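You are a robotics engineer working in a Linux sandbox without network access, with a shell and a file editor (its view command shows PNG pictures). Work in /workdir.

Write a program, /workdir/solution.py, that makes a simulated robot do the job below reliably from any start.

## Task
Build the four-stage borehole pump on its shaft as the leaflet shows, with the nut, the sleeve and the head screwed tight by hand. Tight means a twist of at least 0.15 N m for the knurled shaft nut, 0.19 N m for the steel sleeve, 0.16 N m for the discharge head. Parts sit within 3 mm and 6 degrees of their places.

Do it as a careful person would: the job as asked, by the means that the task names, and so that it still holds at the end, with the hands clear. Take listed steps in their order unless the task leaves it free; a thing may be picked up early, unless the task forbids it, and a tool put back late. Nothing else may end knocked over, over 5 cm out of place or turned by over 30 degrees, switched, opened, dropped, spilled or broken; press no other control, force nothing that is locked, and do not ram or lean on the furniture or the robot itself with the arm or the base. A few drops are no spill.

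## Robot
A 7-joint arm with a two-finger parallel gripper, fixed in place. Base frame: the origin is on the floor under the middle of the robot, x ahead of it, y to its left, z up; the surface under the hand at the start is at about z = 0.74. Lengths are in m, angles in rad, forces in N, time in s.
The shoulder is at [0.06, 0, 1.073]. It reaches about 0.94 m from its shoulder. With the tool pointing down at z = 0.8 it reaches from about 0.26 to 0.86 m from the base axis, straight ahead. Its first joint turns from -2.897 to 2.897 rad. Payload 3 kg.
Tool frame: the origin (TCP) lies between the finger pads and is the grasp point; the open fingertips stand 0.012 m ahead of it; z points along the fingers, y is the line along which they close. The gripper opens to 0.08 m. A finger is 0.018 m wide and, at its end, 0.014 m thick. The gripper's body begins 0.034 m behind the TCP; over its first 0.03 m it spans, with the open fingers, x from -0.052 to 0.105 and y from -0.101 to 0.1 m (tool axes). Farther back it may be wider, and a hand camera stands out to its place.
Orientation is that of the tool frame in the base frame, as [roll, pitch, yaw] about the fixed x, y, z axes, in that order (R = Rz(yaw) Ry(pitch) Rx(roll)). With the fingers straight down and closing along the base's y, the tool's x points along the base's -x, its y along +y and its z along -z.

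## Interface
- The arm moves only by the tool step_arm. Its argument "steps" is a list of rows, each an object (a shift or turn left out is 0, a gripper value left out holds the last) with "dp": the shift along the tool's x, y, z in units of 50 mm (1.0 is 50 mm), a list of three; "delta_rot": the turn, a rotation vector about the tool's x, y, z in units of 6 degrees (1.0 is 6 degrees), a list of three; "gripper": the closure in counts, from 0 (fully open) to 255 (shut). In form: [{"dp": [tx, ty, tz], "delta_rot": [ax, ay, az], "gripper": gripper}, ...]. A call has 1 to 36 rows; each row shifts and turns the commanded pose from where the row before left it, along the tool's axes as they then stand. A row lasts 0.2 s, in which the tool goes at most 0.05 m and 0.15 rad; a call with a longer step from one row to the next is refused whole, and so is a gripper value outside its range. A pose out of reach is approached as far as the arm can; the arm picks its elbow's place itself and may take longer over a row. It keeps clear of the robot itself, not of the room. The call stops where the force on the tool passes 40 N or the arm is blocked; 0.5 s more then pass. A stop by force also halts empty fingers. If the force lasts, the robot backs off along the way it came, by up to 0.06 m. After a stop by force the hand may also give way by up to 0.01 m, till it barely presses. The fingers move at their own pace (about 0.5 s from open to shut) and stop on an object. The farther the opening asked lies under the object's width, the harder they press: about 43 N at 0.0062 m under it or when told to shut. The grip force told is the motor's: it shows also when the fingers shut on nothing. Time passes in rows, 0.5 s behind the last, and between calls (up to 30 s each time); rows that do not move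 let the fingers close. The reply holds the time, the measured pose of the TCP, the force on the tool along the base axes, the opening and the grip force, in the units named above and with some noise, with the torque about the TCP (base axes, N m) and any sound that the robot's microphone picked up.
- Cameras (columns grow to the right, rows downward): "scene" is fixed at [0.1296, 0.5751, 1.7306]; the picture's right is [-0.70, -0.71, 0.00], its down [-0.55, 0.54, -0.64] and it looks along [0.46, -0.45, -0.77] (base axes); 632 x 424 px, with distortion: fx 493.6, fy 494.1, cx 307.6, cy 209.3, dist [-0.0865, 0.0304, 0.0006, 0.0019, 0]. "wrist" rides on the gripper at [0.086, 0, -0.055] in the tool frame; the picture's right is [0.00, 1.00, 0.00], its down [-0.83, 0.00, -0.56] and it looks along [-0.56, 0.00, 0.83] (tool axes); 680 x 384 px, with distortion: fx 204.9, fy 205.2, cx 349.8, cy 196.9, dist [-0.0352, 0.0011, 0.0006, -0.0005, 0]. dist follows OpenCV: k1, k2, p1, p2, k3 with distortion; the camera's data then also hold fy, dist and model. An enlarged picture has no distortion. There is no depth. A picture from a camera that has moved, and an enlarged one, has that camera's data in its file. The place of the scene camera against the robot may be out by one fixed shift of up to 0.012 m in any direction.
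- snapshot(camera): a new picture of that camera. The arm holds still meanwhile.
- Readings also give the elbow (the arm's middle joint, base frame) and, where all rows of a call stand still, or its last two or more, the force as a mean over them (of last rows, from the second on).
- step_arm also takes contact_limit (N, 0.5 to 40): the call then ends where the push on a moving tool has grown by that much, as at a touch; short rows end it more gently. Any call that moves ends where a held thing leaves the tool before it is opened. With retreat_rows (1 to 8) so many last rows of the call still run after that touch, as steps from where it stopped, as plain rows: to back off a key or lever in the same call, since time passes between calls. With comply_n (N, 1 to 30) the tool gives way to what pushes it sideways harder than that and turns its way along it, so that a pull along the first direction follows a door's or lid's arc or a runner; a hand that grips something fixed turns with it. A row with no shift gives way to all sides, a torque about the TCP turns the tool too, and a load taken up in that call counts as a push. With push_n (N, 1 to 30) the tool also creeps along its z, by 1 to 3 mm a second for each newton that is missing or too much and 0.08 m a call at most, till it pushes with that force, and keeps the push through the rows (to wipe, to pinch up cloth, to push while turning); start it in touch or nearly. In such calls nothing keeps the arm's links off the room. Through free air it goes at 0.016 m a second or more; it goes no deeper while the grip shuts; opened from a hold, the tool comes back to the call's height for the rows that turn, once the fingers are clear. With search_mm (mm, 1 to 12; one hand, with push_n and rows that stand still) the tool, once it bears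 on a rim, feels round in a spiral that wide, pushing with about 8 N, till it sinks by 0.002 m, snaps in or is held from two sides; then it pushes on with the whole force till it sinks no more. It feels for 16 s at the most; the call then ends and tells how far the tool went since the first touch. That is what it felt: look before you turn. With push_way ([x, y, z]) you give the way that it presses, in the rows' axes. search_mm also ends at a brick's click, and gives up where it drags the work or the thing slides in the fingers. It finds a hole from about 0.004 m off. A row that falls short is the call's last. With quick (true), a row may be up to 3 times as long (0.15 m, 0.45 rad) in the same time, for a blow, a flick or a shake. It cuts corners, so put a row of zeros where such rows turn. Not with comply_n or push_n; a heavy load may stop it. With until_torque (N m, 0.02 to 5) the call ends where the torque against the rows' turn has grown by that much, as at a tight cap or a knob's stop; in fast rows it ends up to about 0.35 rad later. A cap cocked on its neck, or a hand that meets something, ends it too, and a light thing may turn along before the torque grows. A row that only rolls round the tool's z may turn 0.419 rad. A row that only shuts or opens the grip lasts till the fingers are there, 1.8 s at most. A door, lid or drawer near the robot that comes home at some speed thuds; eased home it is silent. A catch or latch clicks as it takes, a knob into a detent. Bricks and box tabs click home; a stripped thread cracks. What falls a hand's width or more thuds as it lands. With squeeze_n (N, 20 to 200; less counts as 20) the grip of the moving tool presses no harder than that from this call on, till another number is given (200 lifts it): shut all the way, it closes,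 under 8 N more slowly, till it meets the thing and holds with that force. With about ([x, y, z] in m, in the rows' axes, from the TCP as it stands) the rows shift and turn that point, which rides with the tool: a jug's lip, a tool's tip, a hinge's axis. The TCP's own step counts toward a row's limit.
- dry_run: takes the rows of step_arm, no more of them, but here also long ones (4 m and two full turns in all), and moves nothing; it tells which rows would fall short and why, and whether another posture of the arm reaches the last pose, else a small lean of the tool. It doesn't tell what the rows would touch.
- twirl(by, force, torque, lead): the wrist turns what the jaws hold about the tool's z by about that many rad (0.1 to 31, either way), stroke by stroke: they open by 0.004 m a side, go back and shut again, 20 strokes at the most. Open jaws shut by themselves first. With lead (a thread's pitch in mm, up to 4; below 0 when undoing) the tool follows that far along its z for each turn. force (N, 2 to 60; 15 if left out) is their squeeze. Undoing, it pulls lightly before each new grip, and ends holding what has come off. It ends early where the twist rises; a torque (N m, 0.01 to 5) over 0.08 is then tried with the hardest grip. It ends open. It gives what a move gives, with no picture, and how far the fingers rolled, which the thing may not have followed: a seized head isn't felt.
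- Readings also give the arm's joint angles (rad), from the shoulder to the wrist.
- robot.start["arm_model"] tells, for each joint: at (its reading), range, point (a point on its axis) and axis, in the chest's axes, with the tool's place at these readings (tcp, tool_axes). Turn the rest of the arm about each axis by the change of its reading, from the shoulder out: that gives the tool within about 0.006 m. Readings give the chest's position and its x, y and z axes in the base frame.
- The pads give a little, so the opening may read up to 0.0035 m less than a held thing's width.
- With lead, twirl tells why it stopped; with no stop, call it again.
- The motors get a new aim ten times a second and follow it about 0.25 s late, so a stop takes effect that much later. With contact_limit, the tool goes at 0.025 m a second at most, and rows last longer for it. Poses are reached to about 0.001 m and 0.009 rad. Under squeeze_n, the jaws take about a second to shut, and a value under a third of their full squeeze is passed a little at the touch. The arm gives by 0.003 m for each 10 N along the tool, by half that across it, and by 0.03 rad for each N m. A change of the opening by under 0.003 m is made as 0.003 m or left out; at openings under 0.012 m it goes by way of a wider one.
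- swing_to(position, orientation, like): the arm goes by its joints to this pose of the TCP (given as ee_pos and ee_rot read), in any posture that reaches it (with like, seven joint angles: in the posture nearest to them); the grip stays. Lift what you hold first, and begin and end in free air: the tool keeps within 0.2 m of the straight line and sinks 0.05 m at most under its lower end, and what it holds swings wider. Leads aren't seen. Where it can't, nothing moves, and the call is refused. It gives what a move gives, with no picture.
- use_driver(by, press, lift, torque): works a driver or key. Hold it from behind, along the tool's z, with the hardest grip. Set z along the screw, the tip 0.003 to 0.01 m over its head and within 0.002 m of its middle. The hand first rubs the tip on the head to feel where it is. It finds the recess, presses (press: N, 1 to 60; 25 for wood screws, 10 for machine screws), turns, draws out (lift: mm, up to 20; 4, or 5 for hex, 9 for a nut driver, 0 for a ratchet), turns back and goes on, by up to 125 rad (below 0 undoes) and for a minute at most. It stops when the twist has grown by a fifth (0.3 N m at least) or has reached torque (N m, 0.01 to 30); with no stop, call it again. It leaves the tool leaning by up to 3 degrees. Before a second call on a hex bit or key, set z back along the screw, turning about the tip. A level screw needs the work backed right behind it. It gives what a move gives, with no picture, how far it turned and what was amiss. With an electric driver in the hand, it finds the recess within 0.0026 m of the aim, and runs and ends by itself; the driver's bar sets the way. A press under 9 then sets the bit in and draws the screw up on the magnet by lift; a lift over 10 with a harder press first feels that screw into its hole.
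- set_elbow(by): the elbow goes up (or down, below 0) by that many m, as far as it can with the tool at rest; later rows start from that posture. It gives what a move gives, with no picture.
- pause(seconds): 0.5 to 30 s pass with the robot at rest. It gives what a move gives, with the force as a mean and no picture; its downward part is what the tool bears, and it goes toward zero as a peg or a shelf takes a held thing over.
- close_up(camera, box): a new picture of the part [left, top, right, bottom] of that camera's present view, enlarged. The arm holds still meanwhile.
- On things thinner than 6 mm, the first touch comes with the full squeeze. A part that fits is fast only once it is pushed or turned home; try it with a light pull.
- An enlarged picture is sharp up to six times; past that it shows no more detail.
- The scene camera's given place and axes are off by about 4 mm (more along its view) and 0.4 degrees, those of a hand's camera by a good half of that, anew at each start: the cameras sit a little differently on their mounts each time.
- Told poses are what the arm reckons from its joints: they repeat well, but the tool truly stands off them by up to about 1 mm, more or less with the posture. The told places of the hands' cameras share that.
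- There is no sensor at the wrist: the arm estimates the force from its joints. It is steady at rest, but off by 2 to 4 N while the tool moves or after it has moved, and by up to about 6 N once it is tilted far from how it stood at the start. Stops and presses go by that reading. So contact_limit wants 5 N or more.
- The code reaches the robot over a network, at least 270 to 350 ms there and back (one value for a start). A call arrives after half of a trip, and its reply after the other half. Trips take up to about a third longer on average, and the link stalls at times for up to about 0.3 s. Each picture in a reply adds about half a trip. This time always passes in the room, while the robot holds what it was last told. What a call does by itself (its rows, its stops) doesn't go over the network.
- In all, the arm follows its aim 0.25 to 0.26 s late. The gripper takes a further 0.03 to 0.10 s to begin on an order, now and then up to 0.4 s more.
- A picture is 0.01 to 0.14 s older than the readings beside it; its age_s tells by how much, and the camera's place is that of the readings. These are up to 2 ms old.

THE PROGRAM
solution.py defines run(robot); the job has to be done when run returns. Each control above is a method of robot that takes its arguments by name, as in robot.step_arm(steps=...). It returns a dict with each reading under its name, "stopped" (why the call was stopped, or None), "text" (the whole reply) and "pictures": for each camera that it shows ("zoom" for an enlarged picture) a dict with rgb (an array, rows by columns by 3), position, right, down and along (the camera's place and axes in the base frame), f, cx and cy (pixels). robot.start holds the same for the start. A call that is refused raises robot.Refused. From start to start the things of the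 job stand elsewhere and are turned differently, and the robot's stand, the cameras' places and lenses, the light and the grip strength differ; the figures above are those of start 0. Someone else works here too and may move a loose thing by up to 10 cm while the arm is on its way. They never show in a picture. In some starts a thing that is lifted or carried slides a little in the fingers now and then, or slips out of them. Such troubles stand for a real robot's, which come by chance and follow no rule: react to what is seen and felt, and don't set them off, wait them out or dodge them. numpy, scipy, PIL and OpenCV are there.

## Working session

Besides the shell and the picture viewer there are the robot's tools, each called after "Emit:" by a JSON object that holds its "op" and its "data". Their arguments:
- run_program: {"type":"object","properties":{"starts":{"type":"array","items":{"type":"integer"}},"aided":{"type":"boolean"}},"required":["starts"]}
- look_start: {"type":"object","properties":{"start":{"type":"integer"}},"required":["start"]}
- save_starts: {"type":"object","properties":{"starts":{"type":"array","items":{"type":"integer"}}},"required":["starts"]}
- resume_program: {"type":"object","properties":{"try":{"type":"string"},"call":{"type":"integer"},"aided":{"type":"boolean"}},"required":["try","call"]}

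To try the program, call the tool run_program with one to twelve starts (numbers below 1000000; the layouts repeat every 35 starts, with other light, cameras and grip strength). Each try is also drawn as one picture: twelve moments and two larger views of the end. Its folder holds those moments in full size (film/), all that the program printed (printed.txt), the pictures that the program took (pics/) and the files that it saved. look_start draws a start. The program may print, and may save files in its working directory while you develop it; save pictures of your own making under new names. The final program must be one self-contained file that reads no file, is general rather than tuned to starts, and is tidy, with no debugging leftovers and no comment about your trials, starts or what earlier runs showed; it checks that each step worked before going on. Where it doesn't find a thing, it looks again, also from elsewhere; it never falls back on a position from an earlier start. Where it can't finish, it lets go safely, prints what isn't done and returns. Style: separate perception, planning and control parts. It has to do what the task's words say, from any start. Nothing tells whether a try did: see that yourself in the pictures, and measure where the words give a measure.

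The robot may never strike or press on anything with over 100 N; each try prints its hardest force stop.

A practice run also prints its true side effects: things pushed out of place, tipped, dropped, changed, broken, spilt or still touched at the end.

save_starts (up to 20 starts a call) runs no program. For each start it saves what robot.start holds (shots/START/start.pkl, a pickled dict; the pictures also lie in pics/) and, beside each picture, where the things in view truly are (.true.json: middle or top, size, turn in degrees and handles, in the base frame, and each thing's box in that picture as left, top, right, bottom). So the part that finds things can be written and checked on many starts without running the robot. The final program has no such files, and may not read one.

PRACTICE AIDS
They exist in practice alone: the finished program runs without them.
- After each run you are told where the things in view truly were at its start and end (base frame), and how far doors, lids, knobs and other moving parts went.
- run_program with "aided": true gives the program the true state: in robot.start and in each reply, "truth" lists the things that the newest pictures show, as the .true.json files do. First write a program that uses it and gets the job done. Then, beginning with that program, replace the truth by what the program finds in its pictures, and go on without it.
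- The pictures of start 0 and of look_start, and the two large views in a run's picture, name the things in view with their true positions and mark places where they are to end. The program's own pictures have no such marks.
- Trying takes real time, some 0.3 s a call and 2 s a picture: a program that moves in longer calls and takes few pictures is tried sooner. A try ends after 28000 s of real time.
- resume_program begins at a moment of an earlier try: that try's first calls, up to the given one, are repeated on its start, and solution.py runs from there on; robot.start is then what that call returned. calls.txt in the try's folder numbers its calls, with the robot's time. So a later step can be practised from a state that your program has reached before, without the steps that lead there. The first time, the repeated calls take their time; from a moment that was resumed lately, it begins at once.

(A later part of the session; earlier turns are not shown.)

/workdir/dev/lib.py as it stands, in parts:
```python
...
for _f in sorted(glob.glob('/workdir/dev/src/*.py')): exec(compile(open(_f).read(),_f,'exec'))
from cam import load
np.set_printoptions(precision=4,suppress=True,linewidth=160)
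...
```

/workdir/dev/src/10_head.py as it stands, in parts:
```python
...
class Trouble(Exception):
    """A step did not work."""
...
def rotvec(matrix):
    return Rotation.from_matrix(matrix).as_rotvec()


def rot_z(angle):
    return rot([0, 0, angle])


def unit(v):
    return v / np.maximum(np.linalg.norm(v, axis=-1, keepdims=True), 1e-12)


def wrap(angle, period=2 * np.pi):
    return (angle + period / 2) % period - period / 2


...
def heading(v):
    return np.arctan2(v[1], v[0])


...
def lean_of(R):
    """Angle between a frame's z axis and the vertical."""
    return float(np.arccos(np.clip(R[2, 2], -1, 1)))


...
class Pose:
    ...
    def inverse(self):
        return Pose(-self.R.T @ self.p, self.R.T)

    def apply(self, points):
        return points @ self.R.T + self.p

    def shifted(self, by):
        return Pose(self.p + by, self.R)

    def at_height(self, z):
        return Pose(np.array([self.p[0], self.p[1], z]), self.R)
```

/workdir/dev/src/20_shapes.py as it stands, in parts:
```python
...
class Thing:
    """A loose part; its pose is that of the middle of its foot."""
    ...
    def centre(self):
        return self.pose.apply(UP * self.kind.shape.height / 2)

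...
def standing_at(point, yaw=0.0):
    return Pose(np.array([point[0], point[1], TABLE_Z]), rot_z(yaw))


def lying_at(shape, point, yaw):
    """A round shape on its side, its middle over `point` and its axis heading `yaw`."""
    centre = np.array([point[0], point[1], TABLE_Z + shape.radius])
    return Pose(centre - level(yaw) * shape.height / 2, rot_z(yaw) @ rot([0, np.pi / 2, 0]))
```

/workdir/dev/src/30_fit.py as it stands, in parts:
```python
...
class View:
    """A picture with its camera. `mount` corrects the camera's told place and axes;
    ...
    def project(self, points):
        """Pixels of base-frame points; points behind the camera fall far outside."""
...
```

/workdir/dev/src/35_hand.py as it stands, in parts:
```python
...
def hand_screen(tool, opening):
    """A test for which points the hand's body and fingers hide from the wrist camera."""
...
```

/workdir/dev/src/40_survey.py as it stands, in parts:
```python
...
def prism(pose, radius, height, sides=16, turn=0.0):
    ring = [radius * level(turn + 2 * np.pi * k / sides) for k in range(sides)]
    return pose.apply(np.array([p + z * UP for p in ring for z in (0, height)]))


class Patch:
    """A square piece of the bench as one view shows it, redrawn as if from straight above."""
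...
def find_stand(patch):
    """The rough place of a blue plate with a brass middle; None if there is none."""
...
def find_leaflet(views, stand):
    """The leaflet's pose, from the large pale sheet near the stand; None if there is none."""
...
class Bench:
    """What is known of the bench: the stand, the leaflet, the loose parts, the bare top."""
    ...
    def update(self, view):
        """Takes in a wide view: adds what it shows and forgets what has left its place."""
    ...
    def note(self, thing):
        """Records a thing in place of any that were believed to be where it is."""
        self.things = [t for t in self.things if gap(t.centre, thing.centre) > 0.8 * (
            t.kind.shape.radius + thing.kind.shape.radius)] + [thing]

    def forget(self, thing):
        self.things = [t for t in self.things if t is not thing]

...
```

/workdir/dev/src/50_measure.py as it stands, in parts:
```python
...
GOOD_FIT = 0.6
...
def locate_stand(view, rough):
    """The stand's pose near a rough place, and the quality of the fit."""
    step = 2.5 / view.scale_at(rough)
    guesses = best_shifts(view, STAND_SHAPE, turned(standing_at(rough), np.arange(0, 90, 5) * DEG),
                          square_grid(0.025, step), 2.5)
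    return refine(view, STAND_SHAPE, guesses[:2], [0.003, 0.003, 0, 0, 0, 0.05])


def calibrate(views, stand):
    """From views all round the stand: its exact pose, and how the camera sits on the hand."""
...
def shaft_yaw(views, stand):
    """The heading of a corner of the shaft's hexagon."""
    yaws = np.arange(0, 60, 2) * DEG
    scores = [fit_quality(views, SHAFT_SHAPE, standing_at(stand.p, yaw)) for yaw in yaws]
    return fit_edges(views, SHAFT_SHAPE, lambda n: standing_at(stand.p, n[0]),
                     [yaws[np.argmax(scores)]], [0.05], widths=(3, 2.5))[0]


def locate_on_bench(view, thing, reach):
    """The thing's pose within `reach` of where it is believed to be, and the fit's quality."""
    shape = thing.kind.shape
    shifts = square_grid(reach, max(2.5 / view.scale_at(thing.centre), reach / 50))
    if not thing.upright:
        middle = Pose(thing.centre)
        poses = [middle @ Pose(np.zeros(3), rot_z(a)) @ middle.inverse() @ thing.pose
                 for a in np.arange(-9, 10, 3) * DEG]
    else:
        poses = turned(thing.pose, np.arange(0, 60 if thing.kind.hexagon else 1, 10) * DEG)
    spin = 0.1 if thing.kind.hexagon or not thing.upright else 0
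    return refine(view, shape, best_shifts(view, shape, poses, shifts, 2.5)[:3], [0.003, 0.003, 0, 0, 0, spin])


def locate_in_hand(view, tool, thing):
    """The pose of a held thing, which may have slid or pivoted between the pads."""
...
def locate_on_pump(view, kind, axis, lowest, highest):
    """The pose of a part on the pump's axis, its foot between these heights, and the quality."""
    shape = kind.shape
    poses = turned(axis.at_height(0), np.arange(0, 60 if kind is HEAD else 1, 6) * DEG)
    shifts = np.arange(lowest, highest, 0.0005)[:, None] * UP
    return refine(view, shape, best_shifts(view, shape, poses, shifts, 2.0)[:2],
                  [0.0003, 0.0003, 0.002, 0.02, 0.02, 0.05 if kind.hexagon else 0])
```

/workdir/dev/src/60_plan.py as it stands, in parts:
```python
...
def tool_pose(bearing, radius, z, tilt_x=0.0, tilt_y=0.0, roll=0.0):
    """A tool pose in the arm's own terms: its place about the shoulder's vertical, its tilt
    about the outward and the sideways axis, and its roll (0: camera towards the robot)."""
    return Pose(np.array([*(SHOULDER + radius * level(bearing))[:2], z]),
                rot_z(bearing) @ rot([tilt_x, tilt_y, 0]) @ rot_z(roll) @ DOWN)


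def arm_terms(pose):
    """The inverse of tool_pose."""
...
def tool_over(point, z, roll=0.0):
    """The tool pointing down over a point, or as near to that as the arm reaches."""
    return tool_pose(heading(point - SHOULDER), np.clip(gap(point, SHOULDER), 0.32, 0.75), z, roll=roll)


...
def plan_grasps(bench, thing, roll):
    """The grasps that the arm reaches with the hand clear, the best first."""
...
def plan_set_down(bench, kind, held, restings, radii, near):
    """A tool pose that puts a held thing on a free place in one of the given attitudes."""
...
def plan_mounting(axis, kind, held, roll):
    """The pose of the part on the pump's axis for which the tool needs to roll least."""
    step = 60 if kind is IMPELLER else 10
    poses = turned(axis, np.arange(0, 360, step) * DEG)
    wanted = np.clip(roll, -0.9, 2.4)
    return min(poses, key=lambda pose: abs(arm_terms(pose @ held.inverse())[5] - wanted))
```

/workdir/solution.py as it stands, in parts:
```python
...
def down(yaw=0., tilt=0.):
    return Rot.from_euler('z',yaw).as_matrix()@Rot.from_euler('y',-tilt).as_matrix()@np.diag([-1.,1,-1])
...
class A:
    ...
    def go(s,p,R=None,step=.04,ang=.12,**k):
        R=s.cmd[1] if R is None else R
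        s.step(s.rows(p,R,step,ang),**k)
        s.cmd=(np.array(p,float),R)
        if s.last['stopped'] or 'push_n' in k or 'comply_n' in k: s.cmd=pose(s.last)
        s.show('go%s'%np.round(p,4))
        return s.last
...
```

```bash
cd /workdir; sed -i 's/poses = turned(thing.pose, np.arange(0, 60 if thing.kind.hexagon else 1, 10) \* DEG)/poses = turned(thing.pose, np.arange(-30, 30, 10) * DEG if thing.kind.hexagon else [0])/' dev/src/50_measure.py
cat > dev/src/70_arm.py <<'EOF'


# ======================================================================================
# Control
# ======================================================================================

ROW_SHIFT, ROW_TURN = 0.042, 0.135
ROWS_PER_CALL = 36


def path_between(start, goal, pace):
    """Poses, one a row, that ease the tool from one set of arm terms to another."""
    probes = [tool_pose(*terms) for terms in np.linspace(start, goal, 9)]
    steps = [a.inverse() @ b for a, b in zip(probes, probes[1:])]
    length = 8 / pace * max(max(np.linalg.norm(s.p) / ROW_SHIFT, np.linalg.norm(rotvec(s.R)) / ROW_TURN)
                            for s in steps)
    count = 1 if length < 0.25 else int(length) + 3
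    speeds = np.minimum(np.minimum(np.arange(count) + 1, count - np.arange(count)), 3)
    return [tool_pose(*(start + (goal - start) * share)) for share in np.cumsum(speeds) / speeds.sum()]


def gripper_counts(opening):
    return int(round(np.clip(255 * (1 - opening / 0.08), 0, 255)))


class Arm:
    """Moves the tool, works the fingers and takes pictures with the wrist camera."""

    def __init__(self, robot):
        self.robot = robot
        self.mount = np.zeros(6)
        self.held_width = None
        self._read(robot.start)
        self._lens = View(robot.snapshot(camera="wrist")["pictures"]["wrist"])
        self._lens_pose = self.pose

    def _read(self, reply):
        self.pose = Pose(np.array(reply["ee_pos"]), Rotation.from_euler("xyz", reply["ee_rot"]).as_matrix())
        self.opening, self.stopped = reply["opening"], reply["stopped"]
        self.force = np.array(reply["force"])
        self.terms = arm_terms(self.pose)
        last_joint = reply["joint angles"][6]
        self.terms[5] = wrap(self.terms[5] + last_joint) - last_joint
        self.reply = reply  #dbg
        if self.stopped or reply.get("heard"): log("   !", self.stopped, reply.get("heard"), self.pose.p, self.force, self.opening)  #dbg
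        if self.held_width and self.opening < 0.6 * self.held_width:
            self.held_width = None
            raise Trouble("the part slipped out of the fingers")

    @property
    def roll(self):
        return self.terms[5]

    def _follow(self, goals, pace=1.0, opening=None, **options):
        poses, terms = [self.pose], self.terms
        for goal in goals:
            poses += path_between(terms, arm_terms(goal), pace)
            terms = arm_terms(goal)
        steps = [a.inverse() @ b for a, b in zip(poses, poses[1:])]
        rows = [{"dp": (s.p / 0.05).tolist(), "delta_rot": (rotvec(s.R) / (6 * DEG)).tolist()} for s in steps]
        if opening is not None:
            rows[-min(len(rows), 6)]["gripper"] = gripper_counts(opening)
        for first in range(0, len(rows), ROWS_PER_CALL):
            self._read(self.robot.step_arm(steps=rows[first:first + ROWS_PER_CALL], **options))
            if self.stopped:
                break

    def is_at(self, goal, tolerance=0.006):
        miss = self.pose.inverse() @ goal
        return np.linalg.norm(miss.p) < tolerance and np.linalg.norm(rotvec(miss.R)) < 10 * tolerance

    def move(self, *goals, pace=1.0, opening=None):
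        """Goes through these poses in free air."""
        self._follow(goals, pace, opening)
        if not self.stopped and not self.is_at(goals[-1]):
            self._follow(goals[-1:], pace)
        if self.stopped or not self.is_at(goals[-1]):
            raise Trouble(f"the arm did not get where it was sent ({self.stopped})")

    def travel(self, goal, height=TRAVEL_Z, opening=None):
        """Goes up, across at a height that clears the bench, and down."""
        if gap(goal.p, self.pose.p) < 0.015 and np.abs(arm_terms(goal) - self.terms)[3:].max() < 0.1:
            return self.move(goal, opening=opening)
        if self.pose.p[2] < height - 0.005:
            self.move(self.pose.at_height(height))
        if goal.p[2] < height - 0.005:
            self.move(goal.at_height(height), opening=opening)
        self.move(goal, opening=opening)

    def settle(self, goal, tolerance=0.0004):
        """Goes to a pose and corrects the small miss that friction in the joints leaves."""
        for _ in range(5):
            self._follow([goal], pace=0.5)
            log("   settle", (self.pose.p - goal.p) / MM, rotvec(self.pose.R @ goal.R.T) / DEG)  #dbg
            if self.stopped or (gap(self.pose.p, goal.p) < tolerance and self.is_at(goal, 0.0012)):
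                break

    def feel(self, goal, limit=10):
        """Goes slowly towards a pose and stops at a touch; tells whether it got there."""
        self._follow([goal], pace=0.4, contact_limit=limit)
        log("   feel", (self.pose.p - goal.p) / MM, self.force)  #dbg
        return self.is_at(goal, 0.0025)

    def grip(self, kind):
        """Shuts the fingers; tells whether they hold something as wide as this kind of part."""
        self._read(self.robot.step_arm(steps=[{"gripper": 255}], squeeze_n=kind.squeeze))
        log("   grip", self.opening, self.reply["finger_force"])  #dbg
        widest = kind.width / np.cos(30 * DEG) if kind.hexagon else kind.width
        if kind.width - 0.004 < self.opening < widest + 0.003:
            self.held_width = kind.width
        return self.held_width is not None

    def release(self, margin=0.016):
        self.held_width = None
        self._read(self.robot.step_arm(steps=[{"gripper": gripper_counts(self.opening + margin)}]))

    def twirl(self, **options):
        self.held_width = None
        self._read(self.robot.twirl(**options))
        log("   twirl", self.pose.p, self.reply["text"].split("\n")[-4:])  #dbg
        return self.stopped or ""

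    def snapshot(self):
        picture = self.robot.snapshot(camera="wrist")["pictures"]["wrist"]
        return View(picture, self.mount, hand_screen(self.pose, self.opening))

    def close_up(self, point, radius):
        """An enlarged picture of what lies within `radius` of a point."""
        ball = point + radius * np.vstack([np.eye(3), -np.eye(3)])
        pixels = self._lens.project((self._lens_pose @ self.pose.inverse()).apply(ball))
        size = self._lens.size
        extent = size * np.clip((np.ptp(pixels, axis=0) / size).max(), 1 / 6, 1)
        corner = np.clip(pixels.mean(axis=0) - extent / 2, 0, size - extent)
        box = [int(v) for v in (*corner, *(corner + extent))]
        picture = self.robot.close_up(camera="wrist", box=box)["pictures"]["zoom"]
        return View(picture, self.mount, hand_screen(self.pose, self.opening))
EOF
cat > dev/src/80_job.py <<'EOF'


# ======================================================================================
# The job
# ======================================================================================

@dataclass(frozen=True)
class Step:
    """One step of the leaflet. Heights are those of the part's foot over the bench, in mm:
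    where it belongs, where it meets what guides it, and from where on it may be let go."""
    kind: Kind
    home: float
    gate: float
    caught: float
    pitch: float = 0.0
    torque: float = 0.0


STEPS = [step for foot in (53, 75, 97, 119)
         for step in (Step(IMPELLER, foot, 154, 146), Step(BOWL, foot, max(foot + 24, 120), foot + 100))]
STEPS += [Step(BUSH, 141, 154, 148),
          Step(NUT, 153, 166, 162, pitch=1.0, torque=0.25),
          Step(SEAT, 141, 146, 144),
          Step(VALVE, 172, 180, 175),
          Step(SLEEVE, 45, 180, 60, pitch=1.5, torque=0.4),
          Step(HEAD, 178, 188, 188, pitch=1.5, torque=0.4)]

PALM_CLEAR_Z = SHAFT_TOP - 0.029
LOOK_ALIKES = (HEAD, VALVE, NUT)


def over_bench(millimetres):
    return TABLE_Z + millimetres * MM


class Builder:
    def __init__(self, robot):
        self.robot = robot
        self.arm = Arm(robot)
        self.bench = None
        self.axis = None
        self.surveys = 0

    # ---- getting to know the bench ----

    def find_pump(self):
        """Finds the stand, measures its shaft and calibrates the wrist camera on it."""
        scene = View(self.robot.snapshot(camera="scene")["pictures"]["scene"])
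        for rough in self.stand_guesses(scene):
            self.arm.travel(tool_over(rough - 0.06 * unit(rough - SHOULDER), 1.08), 1.08, opening=0.08)
            wide = self.arm.snapshot()
            rough = find_stand(Patch(wide, rough, 0.3))
            if rough is None:
                continue
            stand, quality = locate_stand(self.arm.close_up(rough + 0.03 * UP, 0.1), rough)
            log("stand", stand.p, heading(stand.R[:, 0]), quality)  #dbg
            if quality > 0.5 and self.measure_shaft(stand):
                self.bench.leaflet = find_leaflet([scene, wide], self.bench.stand)
                return
        raise Trouble("the pump stand was not found")

    def stand_guesses(self, scene):
        """Where to look for the stand: where the scene camera sees it, then all along the bench."""
        sight = scene.pose.R[:, 2]
        middle = scene.pose.p + sight * (TABLE_Z - scene.pose.p[2]) / sight[2]
        seen = find_stand(Patch(scene, middle, 0.45))
        if seen is not None:
            yield seen
        for turn in (0, 0.4, -0.4, 0.8, -0.8):
            yield tool_pose(heading(middle - SHOULDER) + turn, 0.58, TABLE_Z).p

    def measure_shaft(self, stand):
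        views = []
        for roll in (-1.57, 0, 1.57, 3.14):
            self.arm.travel(tool_over(stand.p, SHAFT_TOP + 0.045, roll), SHAFT_TOP + 0.045)
            views += [self.arm.close_up(stand.p + 0.03 * UP, 0.075),
                      self.arm.close_up(stand.at_height(SHAFT_TOP - 0.012).p, 0.018)]
        stand, mount, quality = calibrate(views, stand)
        log("calib", stand.p, heading(stand.R[:, 0]), mount, quality)  #dbg
        if quality < GOOD_FIT:
            return False
        self.arm.mount = mount
        self.axis = standing_at(stand.p, shaft_yaw(views, stand))
        log("hex", heading(self.axis.R[:, 0]) / DEG)  #dbg
        self.bench = Bench(stand, None)
        return True

    def survey(self, enough=lambda: False):
        """Looks over the bench from several places, other ones each time."""
        away = heading(self.bench.stand.p - SHOULDER)
        shift = (0, 0.17, -0.17)[self.surveys % 3]
        self.surveys += 1
        for turn, radius in ((0, 0.68), (0.42, 0.68), (0.5, 0.42), (0, 0.38), (-0.5, 0.42), (-0.42, 0.68)):
            self.arm.travel(tool_pose(away + turn + shift, radius, 1.06), opening=0.08)
            self.bench.update(self.arm.snapshot())
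            if enough():
                break
        log("survey", [(t.kind.name.split()[-1], *t.centre[:2].round(3).tolist()) for t in self.bench.things])  #dbg

    # ---- finding and taking a part ----

    def candidates(self, kind):
        things = [t for t in self.bench.things if t.kind is kind and gap(t.centre, SHOULDER) < 0.95]
        return sorted(things, key=lambda t: gap(t.centre, self.bench.stand.p))

    def sight(self, kind, first=None):
        """Finds a part of this kind and measures its pose from above."""
        for _ in range(7):
            if not self.candidates(kind):
                self.survey(enough=lambda: self.candidates(kind))
            things = self.candidates(kind)
            if not things and kind in LOOK_ALIKES:
                things = [t for other in LOOK_ALIKES for t in self.candidates(other)]
            if not things:
                continue
            thing = first if first in things else next(
                (t for t in things if plan_grasps(self.bench, t, self.arm.roll)), things[0])
            thing = self.examine(thing)
            if thing and thing.kind is kind:
                return thing
        raise Trouble(f"no {kind.name} was found")

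    def examine(self, thing):
        """Looks closely at a thing and records what is really there."""
        far = gap(thing.centre, SHOULDER) > 0.74
        roll = np.clip(self.arm.roll, -0.6, 0.6) if far else np.clip(self.arm.roll, -1.2, 2.8)
        self.arm.travel(tool_over(thing.centre, TRAVEL_Z, roll), opening=0.08)
        found = self.identify(thing)
        if found is None:
            self.bench.forget(thing)
            self.bench.update(self.arm.snapshot())
            nearby = [t for t in self.candidates(thing.kind) if gap(t.centre, thing.centre) < 0.015]
            found = self.identify(nearby[0]) if nearby else None
            for unconfirmed in nearby:
                self.bench.forget(unconfirmed)
        if found:
            self.bench.forget(thing)
            self.bench.note(found)
        return found

    def identify(self, thing):
        shape = thing.kind.shape
        view = self.arm.close_up(thing.centre, max(shape.radius, shape.height / 2) + 0.022)
        others = [k for k in LOOK_ALIKES if k is not thing.kind] if thing.kind in LOOK_ALIKES else []
        for kind in [thing.kind] + others:
            pose, quality = locate_on_bench(view, Thing(kind, thing.pose), 0.016)
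            log("  look", kind.name, pose.p, (pose.p - thing.pose.p)[:2] / MM, round(quality, 2))  #dbg
            if quality > GOOD_FIT:
                return Thing(kind, pose)
        return None

    def pick(self, thing):
        """Takes a thing; returns the grasp and the thing's pose in the tool's frame."""
        grasps = plan_grasps(self.bench, thing, self.arm.roll)
        if not grasps:
            raise Trouble(f"there is no way to grasp the {thing.kind.name}")
        grasp, shape = grasps[0], thing.kind.shape
        held = grasp.tool.inverse() @ thing.pose
        log("  grasp", arm_terms(grasp.tool), grasp.fit, grasp.opening)  #dbg
        self.arm.travel(grasp.tool.shifted(0.055 * UP), opening=grasp.opening)
        view = self.arm.close_up(thing.centre, max(shape.radius, shape.height / 2) + 0.012)
        pose, quality = locate_on_bench(view, thing, 0.006)
        log("  hover", (pose.p - thing.pose.p)[:2] / MM, round(quality, 2))  #dbg
        if quality < GOOD_FIT:
            raise Trouble(f"the {thing.kind.name} is no longer where it was")
        thing.pose = pose
        if not self.arm.feel(pose @ held.inverse(), limit=8):
            raise Trouble(f"the hand touched something on its way to the {thing.kind.name}")
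        if not self.arm.grip(thing.kind):
            self.arm.release()
            raise Trouble(f"the fingers missed the {thing.kind.name}")
        self.bench.forget(thing)
        return grasp, held

    def carry(self, goal, kind, held):
        """Takes the held part to a tool pose, high enough to clear all that stands on the bench."""
        outline = prism(held, kind.shape.radius, kind.shape.height)
        hanging = max(-(outline @ pose.R.T)[:, 2].min() for pose in (self.arm.pose, goal))
        self.arm.travel(goal, max(TRAVEL_Z, max(self.bench.stack_top, SHAFT_TOP) + hanging + 0.025))

    def measure_held(self, kind, held):
        """Where the held part really sits between the fingers."""
        thing = Thing(kind, self.arm.pose @ held)
        radius = max(kind.shape.radius, kind.shape.height / 2)
        view = self.arm.close_up(thing.centre, radius + 0.016)
        pose, quality = locate_in_hand(view, self.arm.pose, thing)
        found = self.arm.pose.inverse() @ pose
        log("  in hand", (found.p - held.p) / MM, rotvec(found.R @ held.R.T) / DEG, round(quality, 2))  #dbg
        return found if quality > 0.45 else None

    def set_down(self, kind, held, restings, radii):
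        """Puts the held part on a free place and lets go of it."""
        tool = plan_set_down(self.bench, kind, held, restings, radii, self.arm.pose.p)
        log("  set down", arm_terms(tool))  #dbg
        self.carry(tool.shifted(0.03 * UP), kind, held)
        self.arm.feel(tool.shifted(-0.001 * UP), limit=8)
        thing = Thing(kind, self.arm.pose @ held)
        self.arm.release()
        self.arm.move(self.arm.pose.shifted(0.012 * UP - 0.012 * self.arm.pose.R[:, 2]), pace=0.4)
        upright = lean_of(thing.pose.R) < 45 * DEG
        thing.pose = standing_at(thing.pose.p, heading(thing.pose.R[:, 0])) if upright else lying_at(
            kind.shape, thing.centre, heading(thing.pose.R[:, 2]))
        self.bench.note(thing)
        return thing

    def fetch(self, kind):
        """Gets a part of this kind into the hand, upright and straight; returns how it is held."""
        thing = None
        for _ in range(5):
            thing = self.sight(kind, first=thing)
            grasp, held = self.pick(thing)
            if grasp.fit and thing.upright:
                return held
            if grasp.fit:
                thing = self.stand_up(kind, held)
            else:
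                here = Pose(thing.centre * [1, 1, 0] + TABLE_Z * UP, rot_z(heading(thing.centre - SHOULDER)))
                resting = here.inverse() @ thing.pose
                turns = [Pose(np.zeros(3), rot_z(a)) @ resting for a in (0, 0.4, -0.4, 0.8, -0.8)]
                thing = self.set_down(kind, held, turns, np.arange(0.5, 0.73, 0.02))
        raise Trouble(f"the {kind.name} could not be taken straight")

    def stand_up(self, kind, held):
        """Sets the sleeve, held by one end, on its other end."""
        self.arm.move(self.arm.pose.at_height(TRAVEL_Z - 0.05), pace=0.6)
        if held.R[0, 2] < 0:
            held = held @ Pose(kind.shape.height * UP, rot([np.pi, 0, 0]))
        held = self.measure_held(kind, held) or held
        restings = [Pose(np.zeros(3), rot_z(side * np.pi / 2 - heading(held.R[2])))
                    for side in (-1, 1)]
        return self.set_down(kind, held, restings, np.arange(0.42, 0.57, 0.02))

    # ---- putting a part on the pump ----

    def mount(self, step, held):
        """Guides the held part onto the pump and lets go of it."""
        kind = step.kind
        above = max(self.bench.stack_top, SHAFT_TOP) + 0.012
        axis = plan_mounting(self.axis.at_height(above), kind, held, self.arm.roll)
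        for _ in range(4):
            self.carry(axis @ held.inverse(), kind, held)
            held = self.measure_held(kind, held)
            if held is None or lean_of(DOWN @ held.R) > 8 * DEG:
                raise Trouble(f"the {kind.name} sits askew in the fingers")
            tool = axis @ held.inverse()
            drop = tool.p[2] - above
            self.arm.settle(tool.shifted(0.01 * -UP))
            gate = tool.at_height(over_bench(step.gate + 1.5) + drop)
            if self.arm.feel(gate):
                self.arm.settle(gate)
                self.arm.feel(tool.at_height(max(over_bench(step.home - 0.5) + drop, PALM_CLEAR_Z)), limit=12)
            foot = self.arm.pose.p[2] - drop
            log("  foot at", (foot - TABLE_Z) / MM)  #dbg
            if foot < over_bench(step.caught):
                self.arm.release()
                return foot
        raise Trouble(f"the {kind.name} does not go onto the pump")

    def screw(self, step, foot):
        """Turns the part that rests on its thread till it is tight."""
        kind = step.kind
        R = rot_z(heading(self.arm.pose.R[:, 1]) - np.pi / 2) @ DOWN
        self.arm.settle(Pose(self.axis.at_height(foot + kind.grip_height).p, R), tolerance=0.0006)
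        for _ in range(6):
            if "torque" in self.arm.twirl(by=31, force=15, torque=step.torque, lead=step.pitch):
                return
        raise Trouble(f"the {kind.name} did not come tight")

    def inspect(self, step):
        """The pose of the step's part on the pump; None if it is not there."""
        kind, home = step.kind, over_bench(step.home)
        height = max(home + kind.shape.height, SHAFT_TOP) + 0.045
        self.arm.travel(tool_over(self.axis.p, height, self.arm.roll), height + 0.02)
        view = self.arm.close_up(self.axis.at_height(home + 0.7 * kind.shape.height).p, kind.shape.radius + 0.025)
        pose, quality = locate_on_pump(view, kind, self.axis, home - 0.006, home + 0.03)
        log("  on pump", (pose.p - self.axis.at_height(home).p) / MM, lean_of(pose.R) / DEG, round(quality, 2))  #dbg
        return pose if quality > 0.5 else None

    def complete(self, step):
        for _ in range(5):
            try:
                foot = self.mount(step, self.fetch(step.kind))
                if step.pitch:
                    self.screw(step, foot)
                self.inspect(step)
                self.bench.stack_top = max(self.bench.stack_top, over_bench(step.home) + step.kind.shape.height)
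                return
            except Trouble as trouble:
                print(f"{step.kind.name}: {trouble}")
                if self.arm.held_width:
                    raise
        raise Trouble("too many tries")

    def build(self):
        self.find_pump()
        self.survey()
        for number, step in enumerate(STEPS):
            checkpoint(self, number)  #dbg
            self.complete(step)
        self.arm.move(self.arm.pose.at_height(1.08))


def run(robot):
    Builder(robot).build()
EOF
cat > dev/dbg.py <<'EOF'


import pickle, traceback
np.set_printoptions(precision=4, suppress=True, linewidth=200)
CALLS = [0, 0.0, 0]
def log(*a):
    print("[%d %.0f p%d]" % tuple(CALLS), *[np.round(x, 2 if np.abs(x).max() > 1.3 else 4) if isinstance(x, (np.ndarray, np.floating)) else x for x in a])
class Counted:
    def __init__(s, r): s._r = r; s.start = r.start; s.Refused = r.Refused
    def __getattr__(s, n):
        def f(**k):
            CALLS[0] += 1
            r = getattr(s._r, n)(**k)
            CALLS[1] = r.get("time_s", CALLS[1]); CALLS[2] += len(r.get("pictures") or ())
            return r
        return f
def checkpoint(b, number):
    B = b.bench; pp = lambda p: p and (p.p, p.R)
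    pickle.dump(dict(mount=b.arm.mount, axis=pp(b.axis), stand=pp(B.stand), leaflet=pp(B.leaflet), top=B.top, stack=B.stack_top, middle=B.middle,
                     things=[(t.kind.name, pp(t.pose)) for t in B.things], call=CALLS[0]), open("state%02d.pkl" % number, "wb"))
    log("STEP", number, STEPS[number].kind.name if number < len(STEPS) else "")
def restore(b, d):
    K = {s.kind.name: s.kind for s in STEPS}
    b.arm.mount = d["mount"]; b.axis = Pose(*d["axis"]); b.bench = B = Bench(Pose(*d["stand"]), d["leaflet"] and Pose(*d["leaflet"]))
    B.top = d["top"]; B.stack_top = d["stack"]; B.middle = d["middle"]; B.things = [Thing(K[n], Pose(*p)) for n, p in d["things"]]
_run = run
def run(robot):
    try:
        if STATE:
            import base64, zlib
            d = pickle.loads(zlib.decompress(base64.b64decode(STATE))); CALLS[0] = d["call"]
            b = Builder(Counted(robot)); restore(b, d)
            if "experiment" in globals(): experiment(b)
            else:
                for number in range(FIRST, len(STEPS)):
                    checkpoint(b, number); b.complete(STEPS[number])
                b.arm.move(b.arm.pose.at_height(1.08))
        else: _run(Counted(robot))
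    except Exception:
        print(traceback.format_exc()[-1200:])
    print("END", CALLS, " " * 2000)
EOF
cat > dev/build.py <<'EOF'
# build.py final | dev [run step [experiment.py]]
import sys,glob,base64,zlib,pickle
src=''.join(open(f).read() for f in sorted(glob.glob('/workdir/dev/src/*.py')))
if sys.argv[1]=='final':
    src=''.join(l for l in src.splitlines(True) if not l.rstrip().endswith('#dbg'))
else:
    src+=open('/workdir/dev/dbg.py').read()
    if len(sys.argv)>2:
        d=glob.glob('/workdir/runs/%03d_*'%int(sys.argv[2]))[0]; f=glob.glob(d+'/**/state%02d.pkl'%int(sys.argv[3]),recursive=True)[0]
        b=open(f,'rb').read(); print(d,'call',pickle.loads(b)['call'])
        src+='STATE=%r\nFIRST=%d\n'%(base64.b64encode(zlib.compress(b)),int(sys.argv[3]))
        if len(sys.argv)>4: src+=open(sys.argv[4]).read()
    else: src+='STATE=None\n'
compile(src,'solution.py','exec'); open('/workdir/solution.py','w').write(src)
EOF
sed -i "s#^from cam import load#from cam import load\ndef log(*a): pass#" dev/lib.py
python3 dev/build.py dev; python3 - <<'EOF'
exec(open('/workdir/dev/lib.py').read())
# stand-up geometry check
t=Thing(SLEEVE,lying_at(SLEEVE_SHAPE,[.55,-.2],.3)); B=Bench(standing_at([.65,.1]),None); B.top=np.ones((660,660),bool)
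g=plan_grasps(B,t,0)[0]; held=g.tool.inverse()@t.pose; print(g.fit,held)
if held.R[0,2]<0: held=held@Pose(.141*UP,rot([np.pi,0,0]))
rs=[Pose(np.zeros(3),rot_z(s*np.pi/2-heading(held.R[2]))) for s in (-1,1)]
for r in rs: print(arm_terms(plan_set_down(B,SLEEVE,held,[r],np.arange(.42,.57,.02),g.tool.p)))
EOF
```

```text
True Pose(p=array([0.017, 0.   , 0.002]), R=array([[-0., -0., -1.],
       [-0.,  1., -0.],
       [ 1.,  0., -0.]]))
[-0.4563  0.48    0.864  -1.5708  0.0065  1.5666]
[-0.4646  0.48    0.864   1.5708  0.0065 -1.5666]
```

```bash
cd /workdir && wc -l dev/src/*.py && cat dev/src/80_job.py
```

```text
   86 dev/src/10_head.py
  161 dev/src/20_shapes.py
  140 dev/src/30_fit.py
   18 dev/src/35_hand.py
  274 dev/src/40_survey.py
  104 dev/src/50_measure.py
  201 dev/src/60_plan.py
  136 dev/src/70_arm.py
  304 dev/src/80_job.py
 1424 total


# ======================================================================================
# The job
# ======================================================================================

@dataclass(frozen=True)
class Step:
    """One step of the leaflet. Heights are those of the part's foot over the bench, in mm:
    where it belongs, where it meets what guides it, and from where on it may be let go."""
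    kind: Kind
    home: float
    gate: float
    caught: float
    pitch: float = 0.0
    torque: float = 0.0


STEPS = [step for foot in (53, 75, 97, 119)
         for step in (Step(IMPELLER, foot, 154, 146), Step(BOWL, foot, max(foot + 24, 120), foot + 100))]
STEPS += [Step(BUSH, 141, 154, 148),
          Step(NUT, 153, 166, 162, pitch=1.0, torque=0.25),
          Step(SEAT, 141, 146, 144),
          Step(VALVE, 172, 180, 175),
          Step(SLEEVE, 45, 180, 60, pitch=1.5, torque=0.4),
          Step(HEAD, 178, 188, 188, pitch=1.5, torque=0.4)]

PALM_CLEAR_Z = SHAFT_TOP - 0.029
LOOK_ALIKES = (HEAD, VALVE, NUT)


def over_bench(millimetres):
    return TABLE_Z + millimetres * MM


class Builder:
    def __init__(self, robot):
        self.robot = robot
        self.arm = Arm(robot)
        self.bench = None
        self.axis = None
        self.surveys = 0

    # ---- getting to know the bench ----

    def find_pump(self):
        """Finds the stand, measures its shaft and calibrates the wrist camera on it."""
        scene = View(self.robot.snapshot(camera="scene")["pictures"]["scene"])
        for rough in self.stand_guesses(scene):
            self.arm.travel(tool_over(rough - 0.06 * unit(rough - SHOULDER), 1.08), 1.08, opening=0.08)
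            wide = self.arm.snapshot()
            rough = find_stand(Patch(wide, rough, 0.3))
            if rough is None:
                continue
            stand, quality = locate_stand(self.arm.close_up(rough + 0.03 * UP, 0.1), rough)
            log("stand", stand.p, heading(stand.R[:, 0]), quality)  #dbg
            if quality > 0.5 and self.measure_shaft(stand):
                self.bench.leaflet = find_leaflet([scene, wide], self.bench.stand)
                return
        raise Trouble("the pump stand was not found")

    def stand_guesses(self, scene):
        """Where to look for the stand: where the scene camera sees it, then all along the bench."""
        sight = scene.pose.R[:, 2]
        middle = scene.pose.p + sight * (TABLE_Z - scene.pose.p[2]) / sight[2]
        seen = find_stand(Patch(scene, middle, 0.45))
        if seen is not None:
            yield seen
        for turn in (0, 0.4, -0.4, 0.8, -0.8):
            yield tool_pose(heading(middle - SHOULDER) + turn, 0.58, TABLE_Z).p

    def measure_shaft(self, stand):
        views = []
        for roll in (-1.57, 0, 1.57, 3.14):
            self.arm.travel(tool_over(stand.p, SHAFT_TOP + 0.045, roll), SHAFT_TOP + 0.045)
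            views += [self.arm.close_up(stand.p + 0.03 * UP, 0.075),
                      self.arm.close_up(stand.at_height(SHAFT_TOP - 0.012).p, 0.018)]
        stand, mount, quality = calibrate(views, stand)
        log("calib", stand.p, heading(stand.R[:, 0]), mount, quality)  #dbg
        if quality < GOOD_FIT:
            return False
        self.arm.mount = mount
        self.axis = standing_at(stand.p, shaft_yaw(views, stand))
        log("hex", heading(self.axis.R[:, 0]) / DEG)  #dbg
        self.bench = Bench(stand, None)
        return True

    def survey(self, enough=lambda: False):
        """Looks over the bench from several places, other ones each time."""
        away = heading(self.bench.stand.p - SHOULDER)
        shift = (0, 0.17, -0.17)[self.surveys % 3]
        self.surveys += 1
        for turn, radius in ((0, 0.68), (0.42, 0.68), (0.5, 0.42), (0, 0.38), (-0.5, 0.42), (-0.42, 0.68)):
            self.arm.travel(tool_pose(away + turn + shift, radius, 1.06), opening=0.08)
            self.bench.update(self.arm.snapshot())
            if enough():
                break
        log("survey", [(t.kind.name.split()[-1], *t.centre[:2].round(3).tolist()) for t in self.bench.things])  #dbg

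    # ---- finding and taking a part ----

    def candidates(self, kind):
        things = [t for t in self.bench.things if t.kind is kind and gap(t.centre, SHOULDER) < 0.95]
        return sorted(things, key=lambda t: gap(t.centre, self.bench.stand.p))

    def sight(self, kind, first=None):
        """Finds a part of this kind and measures its pose from above."""
        for _ in range(7):
            if not self.candidates(kind):
                self.survey(enough=lambda: self.candidates(kind))
            things = self.candidates(kind)
            if not things and kind in LOOK_ALIKES:
                things = [t for other in LOOK_ALIKES for t in self.candidates(other)]
            if not things:
                continue
            thing = first if first in things else next(
                (t for t in things if plan_grasps(self.bench, t, self.arm.roll)), things[0])
            thing = self.examine(thing)
            if thing and thing.kind is kind:
                return thing
        raise Trouble(f"no {kind.name} was found")

    def examine(self, thing):
        """Looks closely at a thing and records what is really there."""
        far = gap(thing.centre, SHOULDER) > 0.74
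        roll = np.clip(self.arm.roll, -0.6, 0.6) if far else np.clip(self.arm.roll, -1.2, 2.8)
        self.arm.travel(tool_over(thing.centre, TRAVEL_Z, roll), opening=0.08)
        found = self.identify(thing)
        if found is None:
            self.bench.forget(thing)
            self.bench.update(self.arm.snapshot())
            nearby = [t for t in self.candidates(thing.kind) if gap(t.centre, thing.centre) < 0.015]
            found = self.identify(nearby[0]) if nearby else None
            for unconfirmed in nearby:
                self.bench.forget(unconfirmed)
        if found:
            self.bench.forget(thing)
            self.bench.note(found)
        return found

    def identify(self, thing):
        shape = thing.kind.shape
        view = self.arm.close_up(thing.centre, max(shape.radius, shape.height / 2) + 0.022)
        others = [k for k in LOOK_ALIKES if k is not thing.kind] if thing.kind in LOOK_ALIKES else []
        for kind in [thing.kind] + others:
            pose, quality = locate_on_bench(view, Thing(kind, thing.pose), 0.016)
            log("  look", kind.name, pose.p, (pose.p - thing.pose.p)[:2] / MM, round(quality, 2))  #dbg
            if quality > GOOD_FIT:
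                return Thing(kind, pose)
        return None

    def pick(self, thing):
        """Takes a thing; returns the grasp and the thing's pose in the tool's frame."""
        grasps = plan_grasps(self.bench, thing, self.arm.roll)
        if not grasps:
            raise Trouble(f"there is no way to grasp the {thing.kind.name}")
        grasp, shape = grasps[0], thing.kind.shape
        held = grasp.tool.inverse() @ thing.pose
        log("  grasp", arm_terms(grasp.tool), grasp.fit, grasp.opening)  #dbg
        self.arm.travel(grasp.tool.shifted(0.055 * UP), opening=grasp.opening)
        view = self.arm.close_up(thing.centre, max(shape.radius, shape.height / 2) + 0.012)
        pose, quality = locate_on_bench(view, thing, 0.006)
        log("  hover", (pose.p - thing.pose.p)[:2] / MM, round(quality, 2))  #dbg
        if quality < GOOD_FIT:
            raise Trouble(f"the {thing.kind.name} is no longer where it was")
        thing.pose = pose
        if not self.arm.feel(pose @ held.inverse(), limit=8):
            raise Trouble(f"the hand touched something on its way to the {thing.kind.name}")
        if not self.arm.grip(thing.kind):
            self.arm.release()
            raise Trouble(f"the fingers missed the {thing.kind.name}")
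        self.bench.forget(thing)
        return grasp, held

    def carry(self, goal, kind, held):
        """Takes the held part to a tool pose, high enough to clear all that stands on the bench."""
        outline = prism(held, kind.shape.radius, kind.shape.height)
        hanging = max(-(outline @ pose.R.T)[:, 2].min() for pose in (self.arm.pose, goal))
        self.arm.travel(goal, max(TRAVEL_Z, max(self.bench.stack_top, SHAFT_TOP) + hanging + 0.025))

    def measure_held(self, kind, held):
        """Where the held part really sits between the fingers."""
        thing = Thing(kind, self.arm.pose @ held)
        radius = max(kind.shape.radius, kind.shape.height / 2)
        view = self.arm.close_up(thing.centre, radius + 0.016)
        pose, quality = locate_in_hand(view, self.arm.pose, thing)
        found = self.arm.pose.inverse() @ pose
        log("  in hand", (found.p - held.p) / MM, rotvec(found.R @ held.R.T) / DEG, round(quality, 2))  #dbg
        return found if quality > 0.45 else None

    def set_down(self, kind, held, restings, radii):
        """Puts the held part on a free place and lets go of it."""
        tool = plan_set_down(self.bench, kind, held, restings, radii, self.arm.pose.p)
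        log("  set down", arm_terms(tool))  #dbg
        self.carry(tool.shifted(0.03 * UP), kind, held)
        self.arm.feel(tool.shifted(-0.001 * UP), limit=8)
        thing = Thing(kind, self.arm.pose @ held)
        self.arm.release()
        self.arm.move(self.arm.pose.shifted(0.012 * UP - 0.012 * self.arm.pose.R[:, 2]), pace=0.4)
        upright = lean_of(thing.pose.R) < 45 * DEG
        thing.pose = standing_at(thing.pose.p, heading(thing.pose.R[:, 0])) if upright else lying_at(
            kind.shape, thing.centre, heading(thing.pose.R[:, 2]))
        self.bench.note(thing)
        return thing

    def fetch(self, kind):
        """Gets a part of this kind into the hand, upright and straight; returns how it is held."""
        thing = None
        for _ in range(5):
            thing = self.sight(kind, first=thing)
            grasp, held = self.pick(thing)
            if grasp.fit and thing.upright:
                return held
            if grasp.fit:
                thing = self.stand_up(kind, held)
            else:
                here = Pose(thing.centre * [1, 1, 0] + TABLE_Z * UP, rot_z(heading(thing.centre - SHOULDER)))
                resting = here.inverse() @ thing.pose
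                turns = [Pose(np.zeros(3), rot_z(a)) @ resting for a in (0, 0.4, -0.4, 0.8, -0.8)]
                thing = self.set_down(kind, held, turns, np.arange(0.5, 0.73, 0.02))
        raise Trouble(f"the {kind.name} could not be taken straight")

    def stand_up(self, kind, held):
        """Sets the sleeve, held by one end, on its other end."""
        self.arm.move(self.arm.pose.at_height(TRAVEL_Z - 0.05), pace=0.6)
        if held.R[0, 2] < 0:
            held = held @ Pose(kind.shape.height * UP, rot([np.pi, 0, 0]))
        held = self.measure_held(kind, held) or held
        restings = [Pose(np.zeros(3), rot_z(side * np.pi / 2 - heading(held.R[2])))
                    for side in (-1, 1)]
        return self.set_down(kind, held, restings, np.arange(0.42, 0.57, 0.02))

    # ---- putting a part on the pump ----

    def mount(self, step, held):
        """Guides the held part onto the pump and lets go of it."""
        kind = step.kind
        above = max(self.bench.stack_top, SHAFT_TOP) + 0.012
        axis = plan_mounting(self.axis.at_height(above), kind, held, self.arm.roll)
        for _ in range(4):
            self.carry(axis @ held.inverse(), kind, held)
            held = self.measure_held(kind, held)
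            if held is None or lean_of(DOWN @ held.R) > 8 * DEG:
                raise Trouble(f"the {kind.name} sits askew in the fingers")
            tool = axis @ held.inverse()
            drop = tool.p[2] - above
            self.arm.settle(tool.shifted(0.01 * -UP))
            gate = tool.at_height(over_bench(step.gate + 1.5) + drop)
            if self.arm.feel(gate):
                self.arm.settle(gate)
                self.arm.feel(tool.at_height(max(over_bench(step.home - 0.5) + drop, PALM_CLEAR_Z)), limit=12)
            foot = self.arm.pose.p[2] - drop
            log("  foot at", (foot - TABLE_Z) / MM)  #dbg
            if foot < over_bench(step.caught):
                self.arm.release()
                return foot
        raise Trouble(f"the {kind.name} does not go onto the pump")

    def screw(self, step, foot):
        """Turns the part that rests on its thread till it is tight."""
        kind = step.kind
        R = rot_z(heading(self.arm.pose.R[:, 1]) - np.pi / 2) @ DOWN
        self.arm.settle(Pose(self.axis.at_height(foot + kind.grip_height).p, R), tolerance=0.0006)
        for _ in range(6):
            if "torque" in self.arm.twirl(by=31, force=15, torque=step.torque, lead=step.pitch):
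                return
        raise Trouble(f"the {kind.name} did not come tight")

    def inspect(self, step):
        """The pose of the step's part on the pump; None if it is not there."""
        kind, home = step.kind, over_bench(step.home)
        height = max(home + kind.shape.height, SHAFT_TOP) + 0.045
        self.arm.travel(tool_over(self.axis.p, height, self.arm.roll), height + 0.02)
        view = self.arm.close_up(self.axis.at_height(home + 0.7 * kind.shape.height).p, kind.shape.radius + 0.025)
        pose, quality = locate_on_pump(view, kind, self.axis, home - 0.006, home + 0.03)
        log("  on pump", (pose.p - self.axis.at_height(home).p) / MM, lean_of(pose.R) / DEG, round(quality, 2))  #dbg
        return pose if quality > 0.5 else None

    def complete(self, step):
        for _ in range(5):
            try:
                foot = self.mount(step, self.fetch(step.kind))
                if step.pitch:
                    self.screw(step, foot)
                self.inspect(step)
                self.bench.stack_top = max(self.bench.stack_top, over_bench(step.home) + step.kind.shape.height)
                return
            except Trouble as trouble:
                print(f"{step.kind.name}: {trouble}")
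                if self.arm.held_width:
                    raise
        raise Trouble("too many tries")

    def build(self):
        self.find_pump()
        self.survey()
        for number, step in enumerate(STEPS):
            checkpoint(self, number)  #dbg
            self.complete(step)
        self.arm.move(self.arm.pose.at_height(1.08))


def run(robot):
    Builder(robot).build()
```

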